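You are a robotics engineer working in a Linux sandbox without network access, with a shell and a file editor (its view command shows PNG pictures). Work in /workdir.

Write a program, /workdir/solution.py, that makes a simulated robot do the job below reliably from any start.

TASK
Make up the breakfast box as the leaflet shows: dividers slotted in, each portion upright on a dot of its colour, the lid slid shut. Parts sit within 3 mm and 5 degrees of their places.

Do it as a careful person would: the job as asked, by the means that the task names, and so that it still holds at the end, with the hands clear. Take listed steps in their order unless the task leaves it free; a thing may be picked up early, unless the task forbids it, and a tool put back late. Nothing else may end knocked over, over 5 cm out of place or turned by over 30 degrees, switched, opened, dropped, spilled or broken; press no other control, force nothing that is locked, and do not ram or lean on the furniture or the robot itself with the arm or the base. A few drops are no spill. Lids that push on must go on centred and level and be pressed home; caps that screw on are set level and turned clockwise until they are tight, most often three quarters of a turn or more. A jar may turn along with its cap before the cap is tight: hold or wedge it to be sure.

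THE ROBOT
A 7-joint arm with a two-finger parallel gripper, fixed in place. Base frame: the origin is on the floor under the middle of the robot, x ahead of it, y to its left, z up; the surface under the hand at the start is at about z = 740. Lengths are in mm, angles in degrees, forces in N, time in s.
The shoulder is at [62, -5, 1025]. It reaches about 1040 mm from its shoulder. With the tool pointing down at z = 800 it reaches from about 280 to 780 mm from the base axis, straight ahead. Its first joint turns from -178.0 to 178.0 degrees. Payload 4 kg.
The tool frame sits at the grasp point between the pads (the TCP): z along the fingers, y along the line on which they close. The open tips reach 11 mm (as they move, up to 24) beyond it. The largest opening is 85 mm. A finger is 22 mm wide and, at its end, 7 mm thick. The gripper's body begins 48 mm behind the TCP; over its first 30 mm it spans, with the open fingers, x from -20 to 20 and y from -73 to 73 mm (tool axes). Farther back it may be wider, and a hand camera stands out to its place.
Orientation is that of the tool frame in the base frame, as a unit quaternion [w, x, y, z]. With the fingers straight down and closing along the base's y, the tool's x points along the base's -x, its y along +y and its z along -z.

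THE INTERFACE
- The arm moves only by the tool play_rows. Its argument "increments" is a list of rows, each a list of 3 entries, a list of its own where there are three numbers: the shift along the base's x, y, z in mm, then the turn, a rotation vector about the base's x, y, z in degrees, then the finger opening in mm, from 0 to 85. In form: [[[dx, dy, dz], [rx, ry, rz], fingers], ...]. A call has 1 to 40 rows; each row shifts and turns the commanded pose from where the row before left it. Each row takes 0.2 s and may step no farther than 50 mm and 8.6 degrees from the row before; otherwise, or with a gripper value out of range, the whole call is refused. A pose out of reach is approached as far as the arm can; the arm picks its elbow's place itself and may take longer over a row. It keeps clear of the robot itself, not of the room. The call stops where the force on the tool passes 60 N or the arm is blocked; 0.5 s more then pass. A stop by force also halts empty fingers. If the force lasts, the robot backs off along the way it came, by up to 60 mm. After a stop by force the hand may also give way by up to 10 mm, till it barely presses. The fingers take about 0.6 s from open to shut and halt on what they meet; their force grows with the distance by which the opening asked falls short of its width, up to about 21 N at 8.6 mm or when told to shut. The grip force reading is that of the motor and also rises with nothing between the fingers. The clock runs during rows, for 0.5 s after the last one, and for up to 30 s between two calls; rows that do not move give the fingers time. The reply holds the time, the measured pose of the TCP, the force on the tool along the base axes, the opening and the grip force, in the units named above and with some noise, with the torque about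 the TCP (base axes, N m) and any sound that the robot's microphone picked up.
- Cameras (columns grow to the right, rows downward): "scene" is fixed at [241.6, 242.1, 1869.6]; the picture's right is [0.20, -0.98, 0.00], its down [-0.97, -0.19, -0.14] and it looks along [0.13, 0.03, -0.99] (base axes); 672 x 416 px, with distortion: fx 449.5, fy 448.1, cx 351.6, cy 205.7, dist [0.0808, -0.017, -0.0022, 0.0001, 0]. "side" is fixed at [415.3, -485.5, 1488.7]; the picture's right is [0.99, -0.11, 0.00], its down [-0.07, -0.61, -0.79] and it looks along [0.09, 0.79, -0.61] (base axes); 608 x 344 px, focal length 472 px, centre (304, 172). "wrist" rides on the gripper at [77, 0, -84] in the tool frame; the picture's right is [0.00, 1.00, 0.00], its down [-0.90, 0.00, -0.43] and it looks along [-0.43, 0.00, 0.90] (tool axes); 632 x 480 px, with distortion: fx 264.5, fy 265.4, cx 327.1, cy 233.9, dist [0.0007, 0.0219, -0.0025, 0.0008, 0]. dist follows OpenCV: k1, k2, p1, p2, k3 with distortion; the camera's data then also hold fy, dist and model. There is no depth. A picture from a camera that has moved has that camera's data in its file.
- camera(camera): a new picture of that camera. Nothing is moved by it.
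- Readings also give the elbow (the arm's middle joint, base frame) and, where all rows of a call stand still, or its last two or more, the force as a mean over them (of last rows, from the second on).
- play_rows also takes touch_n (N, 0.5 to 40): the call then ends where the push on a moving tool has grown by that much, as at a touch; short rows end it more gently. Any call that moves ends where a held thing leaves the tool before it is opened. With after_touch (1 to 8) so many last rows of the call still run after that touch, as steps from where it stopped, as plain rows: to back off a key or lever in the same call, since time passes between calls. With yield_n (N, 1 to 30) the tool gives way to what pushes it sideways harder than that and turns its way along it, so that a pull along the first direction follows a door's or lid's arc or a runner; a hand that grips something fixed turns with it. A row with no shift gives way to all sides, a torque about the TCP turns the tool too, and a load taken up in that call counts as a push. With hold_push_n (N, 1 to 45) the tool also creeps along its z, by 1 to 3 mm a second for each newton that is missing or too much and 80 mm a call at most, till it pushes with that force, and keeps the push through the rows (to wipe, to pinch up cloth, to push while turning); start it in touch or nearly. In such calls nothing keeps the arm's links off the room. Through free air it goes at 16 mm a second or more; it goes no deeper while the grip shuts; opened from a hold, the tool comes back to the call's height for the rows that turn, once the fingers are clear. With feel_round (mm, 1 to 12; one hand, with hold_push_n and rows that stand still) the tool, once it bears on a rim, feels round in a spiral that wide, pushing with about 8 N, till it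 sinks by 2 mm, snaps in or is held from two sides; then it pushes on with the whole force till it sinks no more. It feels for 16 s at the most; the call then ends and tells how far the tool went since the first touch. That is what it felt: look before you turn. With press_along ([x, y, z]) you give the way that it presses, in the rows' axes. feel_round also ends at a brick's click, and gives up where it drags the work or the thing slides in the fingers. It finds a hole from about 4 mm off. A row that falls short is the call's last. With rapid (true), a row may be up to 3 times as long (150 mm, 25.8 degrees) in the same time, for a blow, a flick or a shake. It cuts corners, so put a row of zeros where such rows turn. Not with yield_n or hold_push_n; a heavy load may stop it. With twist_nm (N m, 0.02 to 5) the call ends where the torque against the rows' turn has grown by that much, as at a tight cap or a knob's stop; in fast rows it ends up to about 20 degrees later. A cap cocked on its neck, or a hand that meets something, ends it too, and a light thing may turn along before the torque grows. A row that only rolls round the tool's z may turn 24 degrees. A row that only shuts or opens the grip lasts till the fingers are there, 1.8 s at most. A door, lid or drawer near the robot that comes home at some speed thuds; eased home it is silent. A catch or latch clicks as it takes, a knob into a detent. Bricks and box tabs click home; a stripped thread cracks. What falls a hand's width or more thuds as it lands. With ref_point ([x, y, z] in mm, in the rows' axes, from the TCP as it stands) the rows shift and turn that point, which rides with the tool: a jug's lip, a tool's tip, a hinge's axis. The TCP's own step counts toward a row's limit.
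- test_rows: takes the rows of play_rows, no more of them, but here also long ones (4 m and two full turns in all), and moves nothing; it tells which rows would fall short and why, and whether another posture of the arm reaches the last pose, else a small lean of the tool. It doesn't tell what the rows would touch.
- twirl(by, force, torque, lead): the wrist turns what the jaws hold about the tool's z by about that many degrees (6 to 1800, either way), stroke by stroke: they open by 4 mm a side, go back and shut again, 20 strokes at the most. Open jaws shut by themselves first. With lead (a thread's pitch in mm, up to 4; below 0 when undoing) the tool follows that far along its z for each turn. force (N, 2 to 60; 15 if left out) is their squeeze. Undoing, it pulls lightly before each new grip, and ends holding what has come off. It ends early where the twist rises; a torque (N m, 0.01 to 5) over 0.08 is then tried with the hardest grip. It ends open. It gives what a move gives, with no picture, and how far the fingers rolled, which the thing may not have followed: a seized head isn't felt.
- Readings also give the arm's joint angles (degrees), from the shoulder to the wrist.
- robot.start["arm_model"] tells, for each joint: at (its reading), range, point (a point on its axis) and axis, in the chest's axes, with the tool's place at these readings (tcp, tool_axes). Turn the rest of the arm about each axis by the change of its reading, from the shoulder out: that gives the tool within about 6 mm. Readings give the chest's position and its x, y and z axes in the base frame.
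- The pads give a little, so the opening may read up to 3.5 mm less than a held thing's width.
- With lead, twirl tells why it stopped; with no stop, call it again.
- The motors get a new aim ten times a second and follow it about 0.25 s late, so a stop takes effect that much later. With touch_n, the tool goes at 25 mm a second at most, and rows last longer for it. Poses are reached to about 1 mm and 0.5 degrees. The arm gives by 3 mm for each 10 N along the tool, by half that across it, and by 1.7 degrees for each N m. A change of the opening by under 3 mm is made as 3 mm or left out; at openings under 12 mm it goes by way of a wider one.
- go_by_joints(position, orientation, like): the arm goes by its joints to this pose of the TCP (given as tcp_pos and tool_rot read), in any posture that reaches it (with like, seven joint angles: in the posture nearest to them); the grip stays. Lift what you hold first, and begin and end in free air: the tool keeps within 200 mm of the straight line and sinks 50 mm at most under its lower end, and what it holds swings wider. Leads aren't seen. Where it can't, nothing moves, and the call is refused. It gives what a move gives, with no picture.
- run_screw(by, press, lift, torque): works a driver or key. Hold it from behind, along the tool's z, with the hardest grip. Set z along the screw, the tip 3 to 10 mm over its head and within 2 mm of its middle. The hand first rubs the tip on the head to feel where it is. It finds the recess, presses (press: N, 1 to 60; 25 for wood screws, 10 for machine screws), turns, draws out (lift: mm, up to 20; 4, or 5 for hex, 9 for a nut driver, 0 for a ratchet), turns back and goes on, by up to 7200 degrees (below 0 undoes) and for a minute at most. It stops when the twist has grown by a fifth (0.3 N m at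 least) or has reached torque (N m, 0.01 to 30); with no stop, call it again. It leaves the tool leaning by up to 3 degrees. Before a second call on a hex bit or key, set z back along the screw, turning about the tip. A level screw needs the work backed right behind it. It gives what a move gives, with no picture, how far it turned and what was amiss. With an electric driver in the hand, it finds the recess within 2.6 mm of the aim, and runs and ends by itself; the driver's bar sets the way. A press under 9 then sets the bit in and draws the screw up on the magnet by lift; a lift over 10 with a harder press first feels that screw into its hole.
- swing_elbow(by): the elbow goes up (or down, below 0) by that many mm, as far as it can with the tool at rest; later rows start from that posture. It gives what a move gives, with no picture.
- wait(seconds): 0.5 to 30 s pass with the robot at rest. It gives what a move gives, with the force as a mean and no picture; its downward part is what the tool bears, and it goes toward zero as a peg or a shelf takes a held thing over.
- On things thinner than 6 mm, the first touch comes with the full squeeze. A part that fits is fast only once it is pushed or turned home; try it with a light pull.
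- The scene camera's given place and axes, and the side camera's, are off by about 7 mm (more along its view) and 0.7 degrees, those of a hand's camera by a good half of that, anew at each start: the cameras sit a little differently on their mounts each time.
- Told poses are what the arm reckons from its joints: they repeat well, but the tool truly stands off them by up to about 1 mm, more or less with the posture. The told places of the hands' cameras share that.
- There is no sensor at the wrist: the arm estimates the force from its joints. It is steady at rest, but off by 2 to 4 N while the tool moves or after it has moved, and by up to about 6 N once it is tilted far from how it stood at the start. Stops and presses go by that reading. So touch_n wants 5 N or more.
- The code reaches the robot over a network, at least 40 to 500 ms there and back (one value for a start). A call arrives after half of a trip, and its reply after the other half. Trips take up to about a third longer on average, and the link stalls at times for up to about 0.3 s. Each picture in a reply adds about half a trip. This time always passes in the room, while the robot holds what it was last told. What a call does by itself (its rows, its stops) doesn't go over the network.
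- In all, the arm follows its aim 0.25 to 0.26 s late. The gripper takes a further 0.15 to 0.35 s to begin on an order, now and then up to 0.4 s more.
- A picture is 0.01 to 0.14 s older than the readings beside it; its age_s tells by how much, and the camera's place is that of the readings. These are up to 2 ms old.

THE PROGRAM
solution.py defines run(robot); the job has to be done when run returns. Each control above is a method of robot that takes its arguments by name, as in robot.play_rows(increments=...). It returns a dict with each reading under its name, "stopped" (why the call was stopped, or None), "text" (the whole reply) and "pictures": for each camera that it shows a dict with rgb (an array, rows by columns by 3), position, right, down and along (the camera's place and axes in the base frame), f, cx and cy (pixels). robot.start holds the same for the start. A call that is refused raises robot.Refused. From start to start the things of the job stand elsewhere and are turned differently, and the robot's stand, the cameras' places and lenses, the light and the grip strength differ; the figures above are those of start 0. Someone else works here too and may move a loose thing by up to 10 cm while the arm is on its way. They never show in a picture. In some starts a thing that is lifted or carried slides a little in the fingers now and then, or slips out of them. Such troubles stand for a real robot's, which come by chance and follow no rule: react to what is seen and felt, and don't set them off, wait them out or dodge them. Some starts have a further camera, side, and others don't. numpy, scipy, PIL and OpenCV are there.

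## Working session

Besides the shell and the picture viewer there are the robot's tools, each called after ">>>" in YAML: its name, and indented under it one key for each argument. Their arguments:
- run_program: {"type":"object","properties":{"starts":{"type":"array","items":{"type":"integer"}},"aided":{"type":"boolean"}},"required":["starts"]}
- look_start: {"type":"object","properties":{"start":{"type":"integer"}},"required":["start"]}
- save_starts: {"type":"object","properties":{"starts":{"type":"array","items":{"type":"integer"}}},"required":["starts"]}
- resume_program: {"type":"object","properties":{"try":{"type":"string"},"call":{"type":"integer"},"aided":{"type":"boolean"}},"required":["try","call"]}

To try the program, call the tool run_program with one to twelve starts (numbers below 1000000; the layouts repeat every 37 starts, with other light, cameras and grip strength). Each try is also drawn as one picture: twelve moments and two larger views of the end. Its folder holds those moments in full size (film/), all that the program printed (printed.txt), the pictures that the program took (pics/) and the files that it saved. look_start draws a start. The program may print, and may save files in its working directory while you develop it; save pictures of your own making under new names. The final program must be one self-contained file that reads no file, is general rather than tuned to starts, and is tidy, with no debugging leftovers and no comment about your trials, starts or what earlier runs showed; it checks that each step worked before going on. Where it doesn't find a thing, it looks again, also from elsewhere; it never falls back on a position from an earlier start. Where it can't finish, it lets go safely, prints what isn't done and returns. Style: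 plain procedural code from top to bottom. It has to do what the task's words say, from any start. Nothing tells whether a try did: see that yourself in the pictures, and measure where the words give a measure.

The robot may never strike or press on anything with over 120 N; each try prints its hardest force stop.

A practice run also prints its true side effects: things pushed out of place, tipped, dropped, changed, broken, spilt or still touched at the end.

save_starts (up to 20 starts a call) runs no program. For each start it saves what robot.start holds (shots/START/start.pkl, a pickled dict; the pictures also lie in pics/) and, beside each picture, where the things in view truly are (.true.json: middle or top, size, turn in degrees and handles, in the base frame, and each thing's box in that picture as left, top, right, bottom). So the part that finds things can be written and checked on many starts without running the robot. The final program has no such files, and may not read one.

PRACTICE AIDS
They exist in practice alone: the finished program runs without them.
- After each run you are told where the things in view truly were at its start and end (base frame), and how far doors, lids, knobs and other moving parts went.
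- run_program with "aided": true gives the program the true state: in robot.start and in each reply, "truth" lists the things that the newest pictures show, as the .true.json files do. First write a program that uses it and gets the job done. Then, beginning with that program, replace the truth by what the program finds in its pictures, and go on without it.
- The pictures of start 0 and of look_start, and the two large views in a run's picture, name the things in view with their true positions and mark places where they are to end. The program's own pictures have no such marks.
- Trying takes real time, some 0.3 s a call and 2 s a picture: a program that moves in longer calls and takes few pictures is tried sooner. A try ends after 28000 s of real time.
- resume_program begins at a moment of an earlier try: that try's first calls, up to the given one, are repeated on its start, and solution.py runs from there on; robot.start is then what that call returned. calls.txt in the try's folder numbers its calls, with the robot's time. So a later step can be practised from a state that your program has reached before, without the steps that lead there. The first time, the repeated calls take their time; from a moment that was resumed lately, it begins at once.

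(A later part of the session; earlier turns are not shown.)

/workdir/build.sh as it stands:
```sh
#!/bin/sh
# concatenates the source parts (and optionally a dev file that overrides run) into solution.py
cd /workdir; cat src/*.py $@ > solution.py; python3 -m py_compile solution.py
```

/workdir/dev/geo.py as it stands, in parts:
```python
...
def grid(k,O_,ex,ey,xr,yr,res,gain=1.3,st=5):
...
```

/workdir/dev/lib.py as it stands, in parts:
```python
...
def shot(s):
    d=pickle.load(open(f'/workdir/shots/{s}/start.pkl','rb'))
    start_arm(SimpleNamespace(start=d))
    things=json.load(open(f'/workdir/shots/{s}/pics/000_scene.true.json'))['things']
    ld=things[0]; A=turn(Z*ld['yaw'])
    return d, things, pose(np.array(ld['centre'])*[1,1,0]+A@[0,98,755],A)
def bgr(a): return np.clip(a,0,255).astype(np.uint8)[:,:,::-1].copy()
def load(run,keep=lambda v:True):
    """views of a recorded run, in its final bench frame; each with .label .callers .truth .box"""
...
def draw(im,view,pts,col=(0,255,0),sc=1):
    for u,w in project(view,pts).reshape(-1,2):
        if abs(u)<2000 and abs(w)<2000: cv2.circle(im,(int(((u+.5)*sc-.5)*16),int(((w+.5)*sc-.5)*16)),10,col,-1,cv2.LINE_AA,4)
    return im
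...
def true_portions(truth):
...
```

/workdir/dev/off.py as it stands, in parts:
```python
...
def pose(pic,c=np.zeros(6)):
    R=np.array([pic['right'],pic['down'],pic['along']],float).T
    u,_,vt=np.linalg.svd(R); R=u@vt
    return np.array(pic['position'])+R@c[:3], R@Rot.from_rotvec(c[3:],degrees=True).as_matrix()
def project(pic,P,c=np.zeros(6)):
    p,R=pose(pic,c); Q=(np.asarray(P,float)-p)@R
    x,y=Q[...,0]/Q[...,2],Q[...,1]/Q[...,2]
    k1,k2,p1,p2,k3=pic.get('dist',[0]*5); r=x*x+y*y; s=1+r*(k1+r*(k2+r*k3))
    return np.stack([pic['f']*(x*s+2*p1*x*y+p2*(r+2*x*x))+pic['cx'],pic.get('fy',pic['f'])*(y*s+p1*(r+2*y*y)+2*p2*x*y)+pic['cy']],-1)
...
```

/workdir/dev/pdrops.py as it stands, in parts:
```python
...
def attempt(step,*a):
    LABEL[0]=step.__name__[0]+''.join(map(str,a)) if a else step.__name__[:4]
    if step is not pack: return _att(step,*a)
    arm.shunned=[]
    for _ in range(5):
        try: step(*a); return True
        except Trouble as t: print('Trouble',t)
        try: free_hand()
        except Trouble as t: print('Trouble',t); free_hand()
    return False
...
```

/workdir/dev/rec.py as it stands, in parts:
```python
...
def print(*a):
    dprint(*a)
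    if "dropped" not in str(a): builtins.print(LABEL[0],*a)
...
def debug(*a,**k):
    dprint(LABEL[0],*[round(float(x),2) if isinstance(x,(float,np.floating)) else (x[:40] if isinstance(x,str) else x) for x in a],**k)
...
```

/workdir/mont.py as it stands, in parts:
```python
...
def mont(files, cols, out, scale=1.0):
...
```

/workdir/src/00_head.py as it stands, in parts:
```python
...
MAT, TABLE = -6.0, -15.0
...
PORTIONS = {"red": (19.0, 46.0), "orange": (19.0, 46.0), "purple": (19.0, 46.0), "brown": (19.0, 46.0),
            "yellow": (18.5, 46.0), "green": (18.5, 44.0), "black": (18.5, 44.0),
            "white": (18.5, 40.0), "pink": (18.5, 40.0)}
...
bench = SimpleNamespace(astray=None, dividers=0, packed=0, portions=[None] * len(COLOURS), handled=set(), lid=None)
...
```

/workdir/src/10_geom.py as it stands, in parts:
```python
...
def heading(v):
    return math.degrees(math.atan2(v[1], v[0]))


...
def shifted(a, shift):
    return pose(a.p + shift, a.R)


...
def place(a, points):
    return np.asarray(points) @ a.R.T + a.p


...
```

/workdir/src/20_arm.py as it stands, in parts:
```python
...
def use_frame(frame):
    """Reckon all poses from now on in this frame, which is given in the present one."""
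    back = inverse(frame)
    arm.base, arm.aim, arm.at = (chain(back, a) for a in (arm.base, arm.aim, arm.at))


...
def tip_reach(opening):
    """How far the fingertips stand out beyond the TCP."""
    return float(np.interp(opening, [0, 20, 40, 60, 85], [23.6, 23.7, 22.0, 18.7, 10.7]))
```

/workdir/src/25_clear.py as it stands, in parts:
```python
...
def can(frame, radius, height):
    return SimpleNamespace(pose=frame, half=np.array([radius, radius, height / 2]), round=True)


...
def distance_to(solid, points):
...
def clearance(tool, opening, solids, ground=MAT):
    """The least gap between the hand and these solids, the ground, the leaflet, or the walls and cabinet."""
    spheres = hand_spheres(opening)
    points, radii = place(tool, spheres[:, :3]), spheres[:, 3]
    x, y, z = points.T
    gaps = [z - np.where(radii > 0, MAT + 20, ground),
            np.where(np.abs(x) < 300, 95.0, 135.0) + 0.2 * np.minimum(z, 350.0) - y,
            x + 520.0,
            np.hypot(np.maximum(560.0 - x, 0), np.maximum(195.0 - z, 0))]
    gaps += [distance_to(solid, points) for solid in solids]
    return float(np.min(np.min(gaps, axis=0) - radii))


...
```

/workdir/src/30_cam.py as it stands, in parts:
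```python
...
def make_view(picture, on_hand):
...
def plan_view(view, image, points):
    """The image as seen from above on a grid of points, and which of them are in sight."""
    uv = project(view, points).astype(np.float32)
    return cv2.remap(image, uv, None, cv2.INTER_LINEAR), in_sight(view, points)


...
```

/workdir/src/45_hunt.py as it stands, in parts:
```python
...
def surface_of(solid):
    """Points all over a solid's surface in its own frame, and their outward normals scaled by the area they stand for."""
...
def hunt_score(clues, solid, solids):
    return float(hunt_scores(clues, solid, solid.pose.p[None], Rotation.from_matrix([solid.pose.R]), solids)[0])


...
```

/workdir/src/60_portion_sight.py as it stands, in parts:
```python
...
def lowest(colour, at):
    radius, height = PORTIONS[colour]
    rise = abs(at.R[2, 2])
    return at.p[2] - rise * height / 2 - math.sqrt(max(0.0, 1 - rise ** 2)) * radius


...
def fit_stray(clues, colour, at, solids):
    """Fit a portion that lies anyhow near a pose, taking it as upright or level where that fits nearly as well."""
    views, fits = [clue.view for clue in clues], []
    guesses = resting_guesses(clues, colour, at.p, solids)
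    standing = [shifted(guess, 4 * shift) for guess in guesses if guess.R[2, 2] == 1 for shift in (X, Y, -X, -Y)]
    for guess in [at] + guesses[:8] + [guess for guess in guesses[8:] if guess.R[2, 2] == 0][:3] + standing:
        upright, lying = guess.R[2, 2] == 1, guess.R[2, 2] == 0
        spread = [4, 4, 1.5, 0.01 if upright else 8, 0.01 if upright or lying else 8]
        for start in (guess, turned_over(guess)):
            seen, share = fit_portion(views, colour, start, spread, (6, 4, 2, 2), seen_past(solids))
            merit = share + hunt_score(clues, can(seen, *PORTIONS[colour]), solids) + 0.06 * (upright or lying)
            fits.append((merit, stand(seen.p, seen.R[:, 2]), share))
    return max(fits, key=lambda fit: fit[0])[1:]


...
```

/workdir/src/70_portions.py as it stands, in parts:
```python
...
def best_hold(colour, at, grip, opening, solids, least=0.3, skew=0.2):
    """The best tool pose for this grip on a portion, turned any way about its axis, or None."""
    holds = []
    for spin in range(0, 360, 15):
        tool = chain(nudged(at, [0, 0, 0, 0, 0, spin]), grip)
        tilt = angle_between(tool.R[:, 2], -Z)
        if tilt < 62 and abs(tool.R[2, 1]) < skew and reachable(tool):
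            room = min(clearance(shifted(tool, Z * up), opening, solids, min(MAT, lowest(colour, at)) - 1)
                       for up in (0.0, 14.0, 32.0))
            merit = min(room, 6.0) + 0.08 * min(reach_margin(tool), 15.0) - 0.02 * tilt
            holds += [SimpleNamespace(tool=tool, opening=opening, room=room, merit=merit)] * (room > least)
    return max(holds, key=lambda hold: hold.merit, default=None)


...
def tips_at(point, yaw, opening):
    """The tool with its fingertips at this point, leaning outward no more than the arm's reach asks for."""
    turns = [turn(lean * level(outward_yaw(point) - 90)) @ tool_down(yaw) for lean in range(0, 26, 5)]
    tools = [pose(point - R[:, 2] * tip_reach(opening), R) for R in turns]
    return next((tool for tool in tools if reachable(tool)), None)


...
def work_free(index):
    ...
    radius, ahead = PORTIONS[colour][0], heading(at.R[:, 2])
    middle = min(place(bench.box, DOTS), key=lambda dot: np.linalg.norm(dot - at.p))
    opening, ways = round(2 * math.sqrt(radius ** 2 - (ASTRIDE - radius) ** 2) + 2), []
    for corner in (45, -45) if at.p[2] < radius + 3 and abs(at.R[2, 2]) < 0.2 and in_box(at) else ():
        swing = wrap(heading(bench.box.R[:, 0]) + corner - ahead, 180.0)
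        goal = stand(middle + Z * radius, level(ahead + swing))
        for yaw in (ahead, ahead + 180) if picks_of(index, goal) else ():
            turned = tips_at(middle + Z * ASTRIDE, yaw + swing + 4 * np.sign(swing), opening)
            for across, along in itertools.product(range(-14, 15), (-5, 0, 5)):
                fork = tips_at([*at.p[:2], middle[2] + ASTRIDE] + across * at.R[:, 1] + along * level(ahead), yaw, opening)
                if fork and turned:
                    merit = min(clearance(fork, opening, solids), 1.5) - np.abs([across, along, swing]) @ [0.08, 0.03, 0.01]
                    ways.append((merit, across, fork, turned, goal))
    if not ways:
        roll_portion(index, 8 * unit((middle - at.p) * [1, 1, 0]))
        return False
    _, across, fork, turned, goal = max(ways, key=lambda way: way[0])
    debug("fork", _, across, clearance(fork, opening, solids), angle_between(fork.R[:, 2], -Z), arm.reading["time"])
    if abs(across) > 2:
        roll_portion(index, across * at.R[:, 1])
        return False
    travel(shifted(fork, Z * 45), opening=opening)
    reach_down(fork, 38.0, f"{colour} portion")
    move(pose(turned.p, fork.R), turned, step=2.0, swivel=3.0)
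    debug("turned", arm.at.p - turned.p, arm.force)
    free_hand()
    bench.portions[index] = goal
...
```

```bash
cd /workdir && cat > dev/t64.py <<'EOF'
exec(open('/workdir/dev/lib.py').read())
ims=[]
V=[v for v in load('049_start95',lambda v:1560<v.time<1860 or v.time>2400) if v.rgb is not None]
for t in (1620,1690,1790,2440,2540):
    v=min(V,key=lambda v:abs(v.time-t)); u,w=np.int32(project(v,np.array([10,30,25.]))); u=min(max(u,110),520); w=min(max(w,110),370)
    ims.append(cv2.resize(bgr(v.rgb[w-110:w+110,u-110:u+110]),(440,440))); print(v.time,v.callers)
V=[v for v in load('049_start56',lambda v:v.time>800) if v.rgb is not None]
v=[v for v in V if 'views_round' in v.callers][-2]; im=bgr(v.rgb); draw(im,v,np.array([(x,y,TABLE) for x in range(0,400,50) for y in (95,135,175)]),(0,0,255)); ims.append(cv2.resize(im[:400,116:516],(440,440)))
mont(ims,3,'/workdir/v/a.png',1)
EOF
python3 dev/t64.py
```

```text
1618.4 ['look', 'look_at', 'views_round', 'clues_round', 'sightings']
1688.3 ['look', 'take_portion', 'take_portion', 'pack', 'attempt']
1792.8 ['look', 'look_at', 'track_box', 'find_stray', 'next_portion']
2438.8 ['look', 'look_at', 'views_round', 'clues_round', 'sightings']
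2534.2 ['look', 'take_portion', 'take_portion', 'pack', 'attempt']
```

View /workdir/v/a.png

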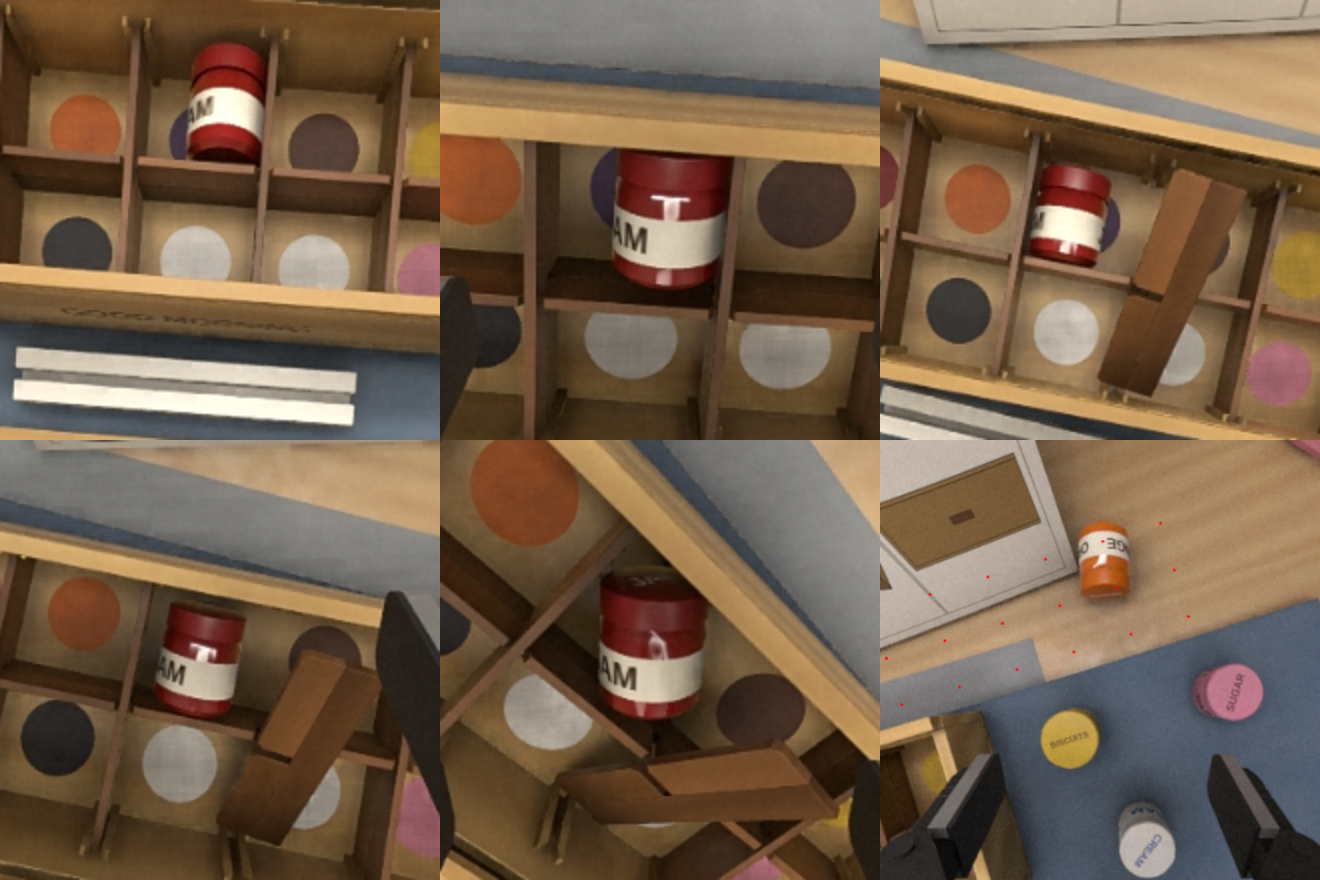

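```bash
cd /workdir && ls shots | tr '\n' ' '; cat > dev/t65.py <<'EOF'
exec(open('/workdir/dev/lib.py').read())
ims=[]
for s in (0,3,6,9,14,21):
    d,things,F=shot(s); use_frame(F); v=make_view(d['pictures']['scene'],False)
    P=grid((-560,-330),(700,480),1.8,TABLE); im,seen=plan_view(v,v.rgb,P); im=bgr(im*seen[...,None])[::-1].copy()
    for x in range(-500,700,100):
        for y in range(-300,480,100): cv2.circle(im,(int((x+560)/1.8),im.shape[0]-int((y+330)/1.8)),2,(0,0,255) if x and y else (0,255,0),-1)
    ims.append(im)
mont(ims,2,'/workdir/v/a.png',1)
EOF
python3 dev/t65.py
```

```text
0 1 10 11 12 13 14 15 16 17 18 19 2 20 21 22 23 24 25 26 27 28 29 3 30 31 32 33 34 35 36 4 5 6 7 8 9 
```

View /workdir/v/a.png

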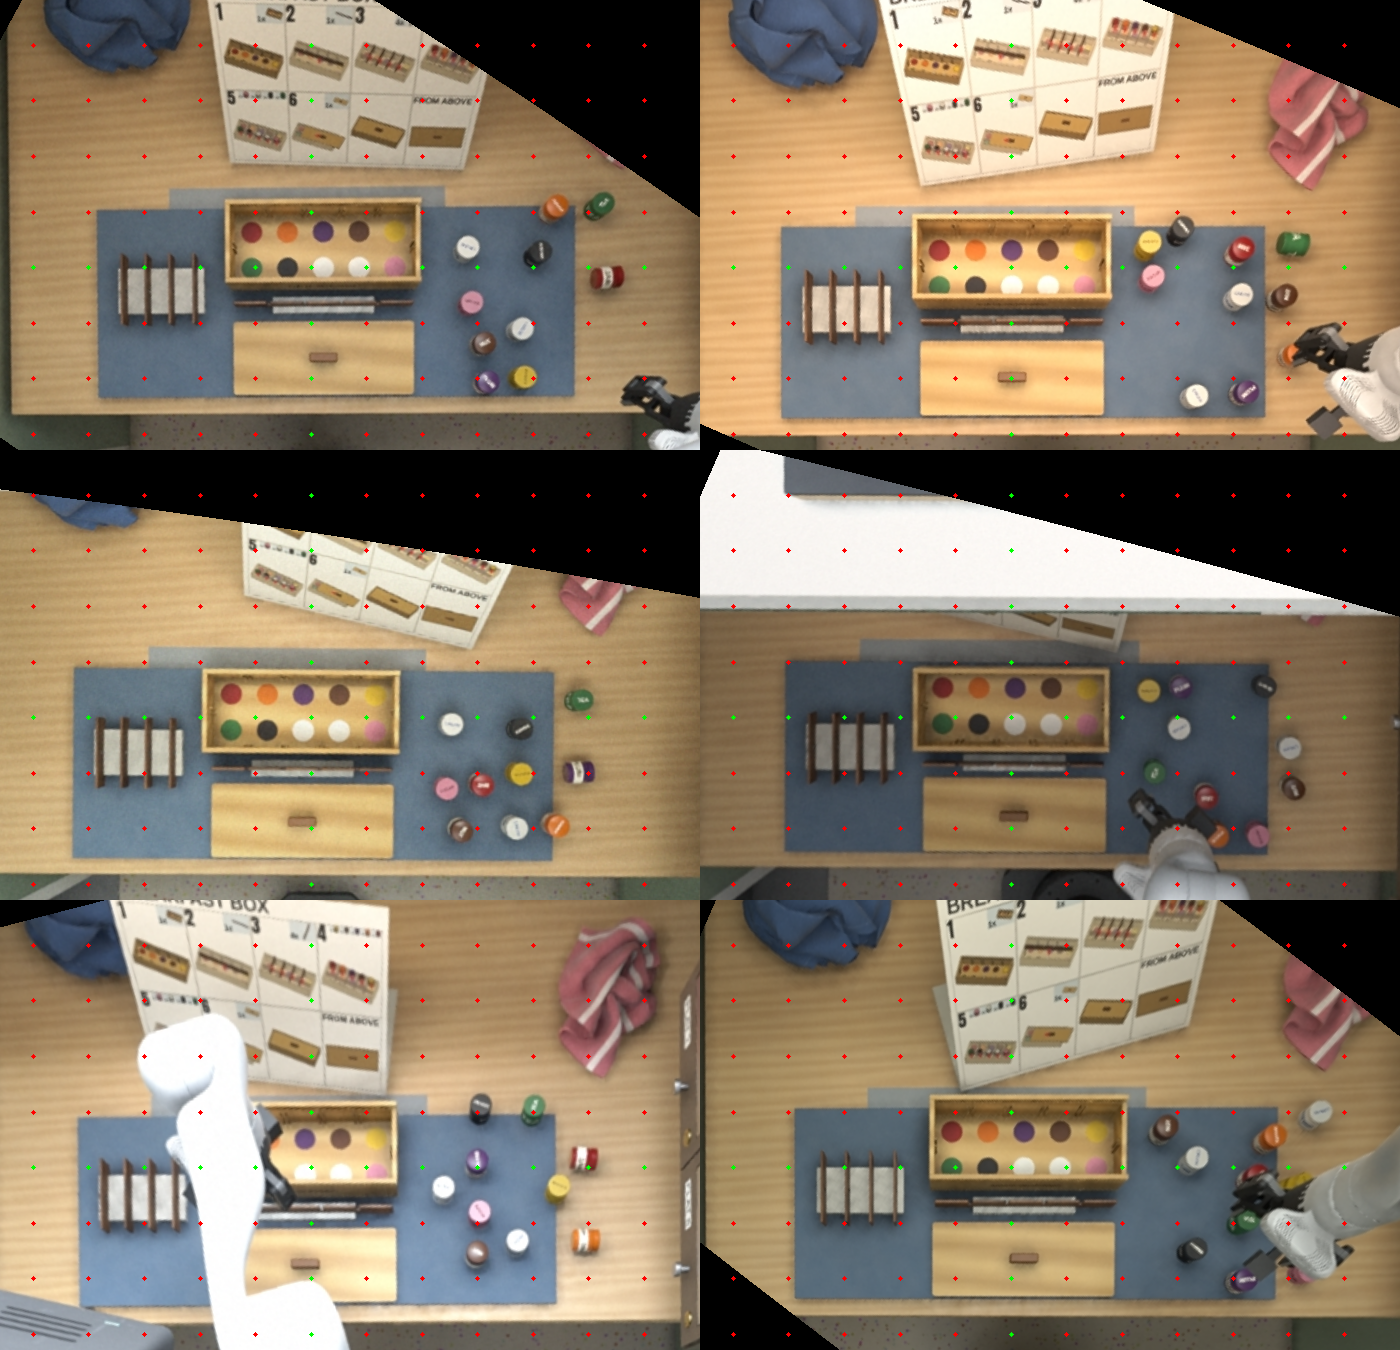

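```bash
cd /workdir && python3 - <<'EOF'
s=open('src/25_clear.py').read()
s=s.replace('''    """The least gap between the hand and these solids, the ground, the leaflet, or the walls and cabinet."""''','''    """The least gap between the hand and these solids, the ground, the leaflet, or the walls and cabinet.

    Over a portion that has rolled toward the leaflet, the air is free.
    """''')
s=s.replace('''    gaps = [z - np.where(radii > 0, MAT + 20, ground),
            np.where(np.abs(x) < 300, 95.0, 135.0) + 0.2 * np.minimum(z, 350.0) - y,
''','''    behind = [np.where(np.abs(x) < 300, 95.0, 135.0) - y]
    behind += [42.0 - np.hypot(x - at.p[0], y - at.p[1]) for at in bench.portions if at and at.p[1] > 70]
    gaps = [z - np.where(radii > 0, MAT + 20, ground),
            np.max(behind, axis=0) + 0.2 * np.minimum(z, 350.0),
''')
open('src/25_clear.py','w').write(s)
s=open('src/70_portions.py').read()
s=s.replace('''            room = min(clearance(shifted(tool, Z * up), opening, solids, min(MAT, lowest(colour, at)) - 1)
                       for up in (0.0, 14.0, 32.0))
''','''            room = min(clearance(shifted(tool, Z * up), opening - less, solids, min(MAT, lowest(colour, at)) - 1)
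                       for up, less in ((0.0, 0), (14.0, 0), (32.0, 0), (1.0, 10)))
''')
s=s.replace('''    """The tool with its fingertips at this point, leaning''','''    """The tool with its fingertips down to this point, leaning''')
s=s.replace('''    tools = [pose(point - R[:, 2] * tip_reach(opening), R) for R in turns]''','''    tools = [pose(point - R[:, 2] * tip_reach(opening) + Z * (np.abs(R[2, :2]) @ [8, opening / 2 + 9]), R) for R in turns]''')
s=s.replace("itertools.product(range(-14, 15), (-5, 0, 5)):\n                fork","itertools.product((middle - at.p) @ at.R[:, 1] + np.arange(-6, 7), (-5, 0, 5)):\n                fork")
s=s.replace("    if abs(across) > 2:","    if abs(across) > 2.5:")
open('src/70_portions.py','w').write(s)
s=open('src/60_portion_sight.py').read()
s=s.replace('''            merit = share + hunt_score(clues, can(seen, *PORTIONS[colour]), solids) + 0.06 * (upright or lying)
''','''            body = can(seen, *PORTIONS[colour])
            gap = min(distance_to(solid, place(seen, surface_of(body)[0])).min() for solid in solids)
            merit = share + hunt_score(clues, body, solids) + 0.09 * (upright or lying) + 0.03 * min(gap + 1, 0.0)
''')
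open('src/60_portion_sight.py','w').write(s)
EOF
./build.sh dev/rec.py dev/pdrops.py; sed -i 's/for _ in range(5):/for _ in range(4):/' dev/pdrops.py; ./build.sh dev/rec.py dev/pdrops.py
cat > show.sh <<'EOF'
#!/bin/bash
# show.sh RUN [extra grep -v pattern]
grep -v "^s[0-4] \(hover\|check\)\|top \[\|far \|near \|Trouble dropped${2:+\\|$2}" runs/$1/debug.txt | cut -c1-140 | sed 's/play_rows stopped in row//; s/the force on the tool changed by as much/touch/; s/  */ /g'
EOF
chmod +x show.sh
```

```text
(no output)
```

>>> run_program:
  starts: [56,51]
  aided: true

```text
start 56: the program ran to its end; ended at 2803 s after 1278 calls; force stops 0; side effects: none; picture: runs/050_start56/film.png
truly, at the start (base frame, mm): long divider middle [406.0, 420.0, 770.0], turned -45.0 degrees; short divider middle [175.0, 688.0, 770.0], turned 45.0 degrees; short divider middle [204.0, 658.0, 770.0], turned 45.0 degrees; short divider middle [234.0, 629.0, 770.0], turned 45.0 degrees; short divider middle [264.0, 599.0, 770.0], turned 45.0 degrees; strawberry jam jar middle [683.0, 102.0, 772.0], turned -134.0 degrees; marmalade jar middle [830.0, 223.0, 772.0], turned 23.0 degrees; plum jam jar middle [786.0, 113.0, 759.0], turned 41.0 degrees; nut spread jar middle [499.0, 181.0, 772.0], turned -45.0 degrees; biscuit roll middle [665.0, 346.0, 772.0], turned -45.0 degrees; green tea tin middle [554.0, 133.0, 771.0], turned 120.0 degrees; ground coffee tin middle [815.0, 81.0, 762.0], turned -21.0 degrees; creamer tub middle [622.0, 266.0, 769.0], turned 170.0 degrees; creamer tub middle [612.0, 39.0, 769.0], turned 35.0 degrees; sugar drum middle [743.0, 264.0, 769.0], turned 10.0 degrees; sliding lid middle [339.0, 353.0, 760.0], turned -45.0 degrees
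truly, at the end (base frame, mm): long divider middle [475.0, 485.0, 772.0], turned -47.0 degrees; short divider middle [540.0, 414.0, 772.0], turned 43.0 degrees; short divider middle [496.0, 461.0, 772.0], turned 43.0 degrees; short divider middle [453.0, 508.0, 772.0], turned 43.0 degrees; short divider middle [409.0, 555.0, 772.0], turned 43.0 degrees; strawberry jam jar middle [411.0, 600.0, 778.0], turned 167.0 degrees; marmalade jar middle [454.0, 552.0, 778.0], turned -165.0 degrees; plum jam jar middle [498.0, 505.0, 778.0], turned -159.0 degrees; nut spread jar middle [541.0, 460.0, 778.0], turned 152.0 degrees; biscuit roll middle [585.0, 412.0, 778.0], turned -44.0 degrees; green tea tin middle [364.0, 557.0, 777.0], turned -49.0 degrees; ground coffee tin middle [451.0, 469.0, 777.0], turned -147.0 degrees; creamer tub middle [622.0, 266.0, 769.0], turned 170.0 degrees; creamer tub middle [612.0, 39.0, 769.0], turned 35.0 degrees; sugar drum middle [743.0, 264.0, 769.0], turned 10.0 degrees; sliding lid middle [339.0, 353.0, 760.0], turned -45.0 degrees
p0 Trouble the red portion was missed
p2 Trouble the purple portion was missed
p6 Trouble there is no way to take the black portion
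p6 Trouble the black portion is no longer where it was
p6 Trouble there is no way to take the black portion
p6 Not done: the black portion, the white portion, the white portion, the pink portion, the lid

start 51: the program ran to its end; ended at 5164 s after 2562 calls; force stops 0; side effects: none; picture: runs/050_start51/film.png
truly, at the start (base frame, mm): long divider middle [300.0, 385.0, 770.0], turned -45.0 degrees; short divider middle [69.0, 653.0, 770.0], turned 45.0 degrees; short divider middle [98.0, 623.0, 770.0], turned 45.0 degrees; short divider middle [128.0, 593.0, 770.0], turned 45.0 degrees; short divider middle [158.0, 564.0, 770.0], turned 45.0 degrees; strawberry jam jar middle [716.0, 97.0, 759.0], turned -139.0 degrees; marmalade jar middle [615.0, -7.0, 759.0], turned 45.0 degrees; plum jam jar middle [571.0, 223.0, 772.0], turned 51.0 degrees; nut spread jar middle [457.0, 110.0, 772.0], turned 105.0 degrees; biscuit roll middle [639.0, 90.0, 772.0], turned -69.0 degrees; green tea tin middle [708.0, 218.0, 771.0], turned 27.0 degrees; ground coffee tin middle [644.0, 286.0, 771.0], turned 113.0 degrees; creamer tub middle [522.0, 75.0, 769.0], turned 0.0 degrees; creamer tub middle [497.0, 233.0, 769.0], turned 122.0 degrees; sugar drum middle [511.0, 158.0, 769.0], turned -102.0 degrees; sliding lid middle [233.0, 318.0, 760.0], turned -45.0 degrees
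truly, at the end (base frame, mm): long divider middle [373.0, 455.0, 772.0], turned -45.0 degrees; short divider middle [440.0, 387.0, 772.0], turned 45.0 degrees; short divider middle [395.0, 432.0, 772.0], turned 45.0 degrees; short divider middle [350.0, 478.0, 772.0], turned 45.0 degrees; short divider middle [304.0, 523.0, 772.0], turned 45.0 degrees; strawberry jam jar middle [306.0, 568.0, 778.0], turned -116.0 degrees; marmalade jar middle [350.0, 523.0, 778.0], turned -118.0 degrees; plum jam jar middle [395.0, 476.0, 778.0], turned -138.0 degrees; nut spread jar middle [440.0, 431.0, 778.0], turned -124.0 degrees; biscuit roll middle [485.0, 386.0, 778.0], turned 170.0 degrees; green tea tin middle [259.0, 524.0, 777.0], turned -24.0 degrees; ground coffee tin middle [440.0, 344.0, 773.0], turned -1.0 degrees; creamer tub middle [522.0, 75.0, 769.0], turned 0.0 degrees; creamer tub middle [497.0, 232.0, 769.0], turned 122.0 degrees; sugar drum middle [511.0, 158.0, 769.0], turned -102.0 degrees; sliding lid middle [233.0, 318.0, 760.0], turned -45.0 degrees
p0 Trouble the red portion is no longer where it was
p5 Trouble the green portion is not yet on its dot
p5 Trouble the green portion is not yet on its dot
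p6 Trouble the black portion slipped out of the fingers
p6 Trouble the black portion slipped out of the fingers
p6 Trouble the black portion slipped out of the fingers
p6 Not done: the black portion, the white portion, the white portion, the pink portion, the lid
```

```bash
cd /workdir; for r in 56 51; do echo "== $r"; ./show.sh 050_start$r "stray\|STOP.*6[0-2]\.\]\| set \| held " | head -75; done
```

```text
== 56
--- drop 0 9 15 383.9
p0 at [ 71.4 -23.5 19.1] err [-0.3 0.2 -0. ] tilt 90.0 90 head 1.1
p0 fork 0.21 -4.46 1.0 0.0 536.0
p0 roll [ 0.1 -4.5 -0. ]
p0 at [ 73.9 -28.3 19.3] err [2.9 0.3 0.2] tilt 90.0 90 head 1.48
p0 fork 0.55 0.2 1.0 0.0 629.5
p0 lag 661.5 [-0.8 -2.2 -4.4] [ 0.1 0.1 -0.2] [-1.6 -2.6 6.2]
p0 turned [-2.2 0.9 4.4] [-1.6 -2.6 6.2]
p0 take 36.9 room 1.57 tilt 0.0 tip [0. 0. 4.7] to [ 360. -102. 13.] 674.8
p0 hover 0.47 0.25 [0.9 2.3 0. ] room 1.57 tilt 0.0
p0 lag 691.5 [-1.6 1.6 -4. ] [-0.2 0. 0.2] [1.8 0.7 3.9]
p0 lag 693.5 [-1.8 0. -7.7] [0. 0.2 0.4] [ 0.8 -5.4 12.7]
Trouble the red portion was missed
p0 at [ 66. -38.8 18.4] err [ 0.1 0.5 -0.8] tilt 90.0 90 head 41.38
p0 fork 1.45 0.5 1.65 0.0 845.7
p0 turned [ 0. 0.9 -0.1] [ 0.6 0.2 -1.1]
p0 take 36.9 room 1.57 tilt 0.0 tip [0. 0. 4.7] to [ 360. -102. 13.] 882.6
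p0 hover 0.61 0.26 [ 0. 0.2 -0. ] room 1.57 tilt 0.0
p0 hover 0.47 0.58 [-0.2 -0.3 -0. ] room 5.62 tilt 50.0
--- drop 1 6 13 1112.4
p1 at [143.2 19.6 22.9] err [ 0.1 0.3 -0.3] tilt 0.0 0 head -134.03
p1 take 37.8 room 0.36 tilt 0.0 tip [-11.3 -6.5 11.7] to [-59.9 29.5 23.3] 1229.7
p1 hover 0.66 0.29 [-0.8 0.5 -0. ] room 0.36 tilt 0.0
Trouble the purple portion was missed
p2 hover 0.43 0.61 [-3. -1.1 0. ] room 7.65 tilt 0.0
--- drop 2 4 15 1571.0
--- drop 3 3 8 1710.6
p3 at [136.3 -33.7 23.1] err [-0.4 0. -0. ] tilt 0.0 0 head 137.36
p3 take 38.0 room 4.48 tilt 0.0 tip [-0. 0. 18.2] to [67.9 24.5 23.4] 1821.0
--- drop 4 3 11 1933.7
p4 check 0.7 0.79 [0.2 0.3 0. ] 0.36
--- drop 5 5 12 2067.4
p5 at [ 64.8 -108.3 30.1] err [ 0.4 0.3 -0.1] tilt 0.0 0 head -90.08
p5 take 37.0 room 8.04 tilt 0.0 tip [-0. -0. 5.8] to [-126.2 -31.9 22.7] 2138.3
--- drop 6 19 24 2253.7
p6 at [-10.2 -94.5 30.3] err [ -7.6 -61.7 8.1] tilt 180.0 0 head 99.61
p6 roll [ 1.6 7.8 -0. ]
Trouble there is no way to take the black portion
p6 at [ -48.5 -313.3 30.4] err [ -45.9 -280.5 8.2] tilt 55.27 0 head 145.4
p6 hover 0.33 0.01 [ 1.3 -0.2 0. ] room 8.33 tilt 50.27
Trouble the black portion is no longer where it was
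p6 at [-19.7 -94.2 28.9] err [-17. -61.4 6.7] tilt 180.0 0 head -61.89
p6 roll [ 2.8 7.5 -0. ]
Trouble there is no way to take the black portion
Not done: the black portion, the white portion, the white portion, the pink portion, the lid
box [ 3.1 -5.1 0. ] -2.2 stra 0.1,-0.1; marm 0.6,-1.3; plum 1.0,-1.0; nut -0.8,-0.1; bisc 0.3,-0.4; gree -0.3,0.2; grou -4.6,4.1; crea 132
box at [ 3.2 -5. 0.3] -2.2 cpu 839
== 51
--- drop 0 5 13 556.2
p0 at [129.3 32.2 18.9] err [ 0.7 -0.2 0.1] tilt 90.0 90 head 90.32
p0 fork 0.05 3.66 0.79 5.0 689.0
p0 roll [-3.7 -0. -0. ]
p0 at [132.1 32.2 18.9] err [ 0.7 -0.2 0.1] tilt 90.0 90 head 89.95
p0 fork -0.21 6.39 0.75 5.0 767.8
p0 roll [-6.4 0. 0. ]
p0 at [122.1 32.1 18.8] err [ 0.6 -0.2 -0.1] tilt 90.0 90 head 89.96
p0 fork 0.19 -1.73 0.78 5.0 847.4
p0 turned [ 0.5 -0. 2. ] [-3.6 -0.9 2.9]
p0 take 36.9 room 1.57 tilt 0.0 tip [0. 0. 4.7] to [ 228. -150. 13.] 878.6
p0 hover 0.35 0.23 [ 0.8 0.9 -0. ] room 1.57 tilt 0.0
Trouble the red portion is no longer where it was
p0 at [128.2 32.8 18.3] err [ 0.4 -0.2 -0.6] tilt 90.0 90 head 58.19
p0 fork 0.65 -0.85 1.0 0.0 1014.6
p0 turned [-0.4 0. 1.4] [-2.3 -1.7 0.8]
p0 take 36.9 room 1.57 tilt 0.0 tip [0. 0. 4.7] to [ 228. -150. 13.] 1046.3
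p0 hover 0.43 0.25 [ 0.9 1.1 -0. ] room 1.57 tilt 0.0
p0 hover 0.76 0.58 [ 0.1 -0.1 -0.1] room 1.85 tilt 40.0
--- drop 1 6 17 1384.1
p1 hover 0.69 0.51 [-0.3 0.3 -0. ] room 1.11 tilt 45.0
--- drop 2 4 8 1657.6
p2 at [97.6 17.3 56.7] err [ 0.8 -0.1 -0.1] tilt 0.0 0 head -81.33
p2 take 38.0 room 12.47 tilt 0.0 tip [ 0. -0. 4.7] to [ 0.4 33.1 23.2] 1761.5
--- drop 3 27 38 1862.0
p3 at [125.7 -27.9 24.7] err [ 0.5 -0.2 1.8] tilt 0.0 0 head 99.98
p3 take 38.0 room 2.97 tilt 5.0 tip [-0.1 0.1 11.6] to [64.4 32.7 23.3] 1969.7
p3 hover 0.73 0.3 [ 0.1 -0.9 -0. ] room 2.97 tilt 5.0
--- drop 4 12 17 2081.8
p4 check 0.71 0.91 [ 0.6 -0.2 0. ] 0.35
--- drop 5 7 14 2205.2
p5 at [128.4 -30.5 20.5] err [ 0.4 0.1 -1.4] tilt 180.0 180 head 12.95
p5 roll [ 1.2 -7.9 -0. ]
 STOP p5 2345.3 5: touch a [128. -27. 67.]
p5 lag 2348.0 [ 3.5 -0.5 -3.3] [-0.1 0.6 -0. ] [-2.7 3.5 5.5]
p5 at [128.3 -30.5 20.4] err [ 0.3 0. -1.5] tilt 0.0 180 head -154.81
p5 take 37.0 room 0.95 tilt 0.0 tip [-0. -0. 5.8] to [-127.6 -30.8 22.5] 2387.4
p5 hover 0.59 0.52 [-0.9 0.3 -0. ] room 0.95 tilt 0.0
p5 check 0.49 0.77 [-1.2 -0.8 -0. ] 0.04
p5 check 0.5 0.95 [-0.2 1.3 -0. ] 0.05
p5 at [-127.6 -30.6 20. ] err [ 1.1 -0. -1.9] tilt 180.0 180 head -123.52
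p5 roll [ 7.2 3.6 -0. ]
 STOP p5 2558.2 5: touch a [-133. -31. 67.]
p5 lag 2560.9 [-2.5 0.2 -3.9] [ 0.2 -0.5 -0.1] [-3.7 -4. 5.8]
p5 at [-127.6 -30.9 20.4] err [ 1. -0.3 -1.4] tilt 180.0 180 head 156.19
p5 roll [ 4.4 6.7 -0. ]
 STOP p5 2656.2 5: touch a [-132. -34. 68.]
p5 at [-127.7 -30.6 20.2] err [ 1. 0. -1.7] tilt 180.0 180 head 129.01
p5 roll [ 7. 3.9 -0. ]
 STOP p5 2752.8 5: touch a [-131. -33. 68.]
p5 lag 2755.5 [-2.8 -1.1 -3.8] [ 0.4 -0.5 -0.1] [-4.4 -4. 6.5]
p5 at [-127.7 -30.5 20.1] err [ 1. 0.1 -1.7] tilt 180.0 180 head -130.18
p5 roll [-0.3 8. -0. ]
 STOP p5 2851.2 5: touch a [-128. -34. 68.]
p5 lag 2853.8 [-0.7 -1. -5.1] [ 0.3 -0.1 -0.1] [-0.9 -5.6 9.3]
p5 at [-127.5 -30.5 20.3] err [ 1.2 0.1 -1.6] tilt 180.0 180 head -119.82
p5 roll [ 7.4 2.9 -0. ]
 STOP p5 2948.8 5: touch a [-133. -32. 68.]
p5 lag 2951.4 [ 2.5 0.4 -4.2] [-0.4 0.4 -0.1] [-5.2 -3.6 4.9]
p5 at [-127.9 -30.6 20.1] err [ 0.8 -0. -1.8] tilt 180.0 180 head 152.18
p5 roll [ 7.2 3.4 -0. ]
 STOP p5 3046.6 4: touch a [-132. -32. 67.]
Trouble the green portion is not yet on its dot
p5 at [-127.8 -30.4 20.3] err [ 0.8 0.2 -1.6] tilt 180.0 180 head 11.88
p5 roll [ 7.7 2.2 -0. ]
 STOP p5 3196.7 5: touch a [-133. -32. 68.]
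p5 at [-127.9 -30.4 20.4] err [ 0.8 0.2 -1.5] tilt 180.0 180 head -12.11
p5 roll [ 7.9 1.1 -0. ]
 STOP p5 3295.1 4: touch a [-132. -31. 67.]
p5 lag 3297.7 [ 2.5 -0.3 -4.4] [-0.2 0.4 -0.1] [-4.4 -3. 6.5]
p5 at [-128. -30.3 20.6] err [ 0.7 0.3 -1.3] tilt 180.0 180 head -36.9
p5 roll [ 7.6 2.5 -0. ]
 STOP p5 3396.1 4: touch a [-133. -30. 68.]
p5 lag 3398.8 [ 1.8 0.4 -4.7] [-0.1 0.4 -0.1] [-5.6 -3.1 5.6]
p5 at [-127.8 -30.2 20.5] err [ 0.9 0.4 -1.3] tilt 180.0 180 head -131.16
```

```bash
cd /workdir; ./show.sh 050_start51 "STOP.*6[0-9]\.\]\| set \|p5 roll\|p5 lag\|p5 stray\|180.0 180" | tail -36; grep "p6 \(far\|near\|stray\)" runs/050_start56/debug.txt | head; ./show.sh 050_start56 | grep -B3 -A3 "purple portion was missed"
```

```text
Trouble the green portion is not yet on its dot
Trouble the green portion is not yet on its dot
p5 take 37.0 room 0.34 tilt 30.0 tip [ 2.1 1.2 15. ] to [364. -14. 12.5] 4123.9
p5 hover 0.67 0.45 [-0.1 0.7 -0. ] room 0.34 tilt 30.0
p5 held green 0.49 [0.9 0.3 0. ] [-0. 0.1 0. ] true-seen [-0.4 -0.3 1.1]
p5 held green 0.56 [-1. 0.1 2.7] [ 0. -0.3 -0. ] true-seen [ 0.5 -0.7 -1.7]
--- drop 6 11 25 4400.2
p6 stray [ 74. -263.2 177.9] 0.12 165.39
p6 stray [ 58.2 -328.6 28.3] 0.12 130.71
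p6 stray [123.7 -27.7 17.6] 0.67 90.0
p6 at [123.7 -27.7 17.6] err [ 0.7 -0.7 -0.3] tilt 90.0 90 head -67.14
p6 fork 0.57 0.74 1.0 0.0 4597.3
p6 turned [0.5 0.2 0.9] [-2.3 -1.3 3.6]
p6 take 35.9 room 1.62 tilt 0.0 tip [0. 0. 4.8] to [364. -10. 12.5] 4632.1
p6 hover 0.44 0.5 [-1.6 2. -0. ] room 1.62 tilt 0.0
Trouble the black portion slipped out of the fingers
p6 stray [ 237. -290.7 176.6] 0.12 168.54
p6 stray [ 65.4 -326.4 30.2] 0.1 136.08
p6 stray [128.3 -28.5 17.7] 0.75 90.0
p6 at [128.3 -28.5 17.7] err [ 1. -0.1 -0.1] tilt 90.0 90 head -44.74
p6 take 36.4 room 0.99 tilt 15.0 tip [ 3.2 -3.2 6.4] to [364. -10. 12.5] 4863.5
p6 hover 0.69 0.57 [-0. 0.1 -0. ] room 0.99 tilt 15.0
Trouble the black portion slipped out of the fingers
p6 stray [ 158.3 -317.4 27.8] 0.19 149.46
p6 lag 4979.5 [14.3 1. 8.8] [ 0. -2. -3.3] [-1. -0.4 1.6]
p6 unwind it fell short [83.0, 21.7, -35.0, 126.1, 37.3, 62.6, -154.5]
p6 stray [ 55.1 -321.1 27.9] 0.18 133.57
p6 stray [185.6 76.5 16.7] 0.13 180.0
p6 stray [127.9 -29.4 17.6] 0.68 90.0
p6 at [127.9 -29.4 17.6] err [ 0.6 -0.9 -0.3] tilt 90.0 90 head -45.45
p6 take 35.9 room 0.4 tilt 0.0 tip [ 0. -0. 4.8] to [364. -10. 12.5] 5146.0
p6 hover 0.62 0.53 [-0.1 0.1 -0. ] room 0.4 tilt 0.0
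Trouble the black portion slipped out of the fingers
Not done: the black portion, the white portion, the white portion, the pink portion, the lid
box [0.9 1.9 0. ] 0.1 stra 1.1,0.8; marm 0.0,0.2; plum 1.1,-1.2; nut 0.7,-1.1; bisc 0.4,-1.0; gree -0.9,0.5; grou -1.7,1.5 TILT 90; crea 24
box at [1.5 2.1 0.4] -0.2 cpu 1600
p6 far [ 118.7 -297.3   28.7] 0.48
p6 near [ 137.2 -304.7  182.8] 254613688174.96
p6 stray [ 138.3 -303.9  182.8] 0.42 31.61
p6 far [  -2.5 -298.8   25.3] 0.45
p6 near [ -17.6 -307.2  179.6] 3256687143151.98
p6 stray [ -16.8 -307.4  180.2] 0.29 28.99
p6 far [-38.8 -96.2  30.6] 0.14
p6 near [-29.9 -93.9   4.7] 0.09
p6 stray [-10.2 -94.5  30.3] 0.47 0.0
p6 far [ 127.7 -300.2   23.1] 0.48
p1 hover 0.66 0.29 [-0.8 0.5 -0. ] room 0.36 tilt 0.0
p2 held purple 0.44 [1.3 0.3 0.3] [ 0. -0. -0.] true-seen [-0.6 -0.1 1. ]
p2 held purple 0.57 [-1.1 0.1 2. ] [-0. -0.8 0. ] true-seen [-0.3 -0.6 -0.9]
Trouble the purple portion was missed
p2 hover 0.43 0.61 [-3. -1.1 0. ] room 7.65 tilt 0.0
--- drop 2 4 15 1571.0
--- drop 3 3 8 1710.6
```

```bash
cd /workdir && cat > dev/t64.py <<'EOF'
exec(open('/workdir/dev/lib.py').read())
ims=[]
for run in ('048_start56','050_start56'):
  V=[v for v in load(run,lambda v:v.label=='p2') if v.label=='p2']
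  for k,v in enumerate(V):
    T=[(p.round(1),t) for c,p,a,_,_,t in true_portions(v.truth) if c=='purple']
    if v.callers[1] in('take_portion','put_portion') or V[k-1].callers[1]=='take_portion':
        print(v.time,v.callers[1],T,v.portions[2] and (v.portions[2].p.round(1),round(heading(v.portions[2].R[:,2]))),v.tool.p.round(),v.tool.R[:,2].round(2))
EOF
python3 dev/t64.py
```

```text
503.2 take_portion [(array([486. , -46.7,   3.8]), 90)] (array([486.9, -46.8,   4. ]), -4) [482. -47.  88.] [ 0.26 -0.02 -0.97]
515.5 put_portion [(array([486. , -46.7,  27.8]), 90)] (array([486.9, -46.8,   4. ]), -4) [481. -46.  41.] [ 0.26 -0.01 -0.97]
525.9 put_portion [(array([ 359.6, -100. ,   87.8]), 90)] (array([486.9, -46.8,   4. ]), -4) [ 363. -104.  101.] [-0.2   0.17 -0.97]
581.3 take_portion [(array([ 359.6, -101.4,   12.8]), 90)] (array([ 360.2, -101.6,   13. ]), 139) [349. -92.  92.] [ 0.54 -0.46 -0.71]
601.8 look_at [(array([ 370.3, -177. ,   12.8]), 90)] None [ 301. -241.  229.] [ 0.    0.42 -0.91]
658.5 take_portion [(array([ 370.3, -177. ,   12.8]), 90)] (array([ 370.3, -177.4,   13. ]), 48) [ 371. -178.   95.] [-0. -0. -1.]
671.5 put_portion [(array([ 370.3, -177. ,   37.8]), 90)] (array([ 370.3, -177.4,   13. ]), 48) [ 370. -177.   51.] [-0. -0. -1.]
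679.9 put_portion [(array([371.5, -65.3,  87.8]), 90)] (array([ 370.3, -177.4,   13. ]), 48) [372. -65. 101.] [ 0. -0. -1.]
739.2 take_portion [(array([372.2, -66. ,  12.8]), 90)] (array([372. , -66.1,  13. ]), 159) [356. -59.  90.] [ 0.72 -0.27 -0.64]
750.9 put_portion [(array([371.5, -65.3,  37.8]), 90)] (array([372. , -66.1,  13. ]), 159) [355. -59.  46.] [ 0.71 -0.28 -0.64]
760.4 put_portion [(array([ 371.7, -150.2,   91.8]), 0)] (array([372. , -66.1,  13. ]), 159) [ 363. -150.  110.] [ 0.64 -0.   -0.77]
800.8 take_portion [(array([ 371.7, -150.2,   16.8]), 0)] (array([ 371.6, -149.8,   17. ]), 50) [ 372. -150.  114.] [-0. -0. -1.]
822.0 pack [(array([-38. ,  11.1,  56.8]), 0)] (array([ 371.6, -149.8,   17. ]), 50) [-110.   26.  132.] [-0.  0. -1.]
1345.8 take_portion [(array([486. , -48.4,   4.2]), 90)] (array([486.1, -48.4,   4. ]), -5) [481. -48.  87.] [ 0.26 -0.02 -0.97]
1357.4 put_portion [(array([486. , -48.4,  28.2]), 90)] (array([486.1, -48.4,   4. ]), -5) [482. -47.  41.] [ 0.26 -0.02 -0.97]
1369.2 put_portion [(array([ 360. , -102. ,   88.2]), 90)] (array([486.1, -48.4,   4. ]), -5) [ 363. -104.  102.] [-0.2   0.16 -0.97]
1426.7 take_portion [(array([ 360. , -102. ,   13.2]), 90)] (array([ 360.3, -101.8,   13. ]), 141) [346. -90.  92.] [ 0.59 -0.48 -0.64]
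1438.3 put_portion [(array([ 360. , -102. ,   38.2]), 90)] (array([ 360.3, -101.8,   13. ]), 141) [345. -89.  47.] [ 0.59 -0.48 -0.64]
1447.8 put_portion [(array([ 218.6, -121.5,   92.2]), 0)] (array([ 360.3, -101.8,   13. ]), 141) [ 228. -124.  111.] [-0.62  0.17 -0.76]
1491.4 take_portion [(array([ 220.7, -122.3,   17.2]), 0)] (array([ 220.8, -121.9,   17. ]), 57) [ 222. -122.  114.] [-0. -0. -1.]
1509.2 look_at [(array([ 266.6, -162.6,   17.2]), 0)] None [ 300. -241.  229.] [ 0.    0.42 -0.91]
1558.8 take_portion [(array([ 266.6, -162.6,   17.2]), 0)] (array([ 266.2, -162.2,   17. ]), 50) [ 267. -162.  114.] [ 0. -0. -1.]
1583.2 look_at [(array([175.5, -99.6,  17.2]), 0)] None [ 300. -241.  230.] [-0.    0.42 -0.91]
1634.7 take_portion [(array([175.5, -99.6,  17.2]), 0)] (array([175.1, -99.4,  17. ]), 53) [175. -99. 114.] [-0. -0. -1.]
1646.1 put_portion [(array([175.5, -99.6,  42.2]), 0)] (array([175.1, -99.4,  17. ]), 53) [175. -99.  69.] [-0. -0. -1.]
1651.2 put_portion [(array([ 5.3, 25.9, 98.2]), 0)] (array([175.1, -99.4,  17. ]), 53) [  5.  26. 125.] [-0.  0. -1.]
```

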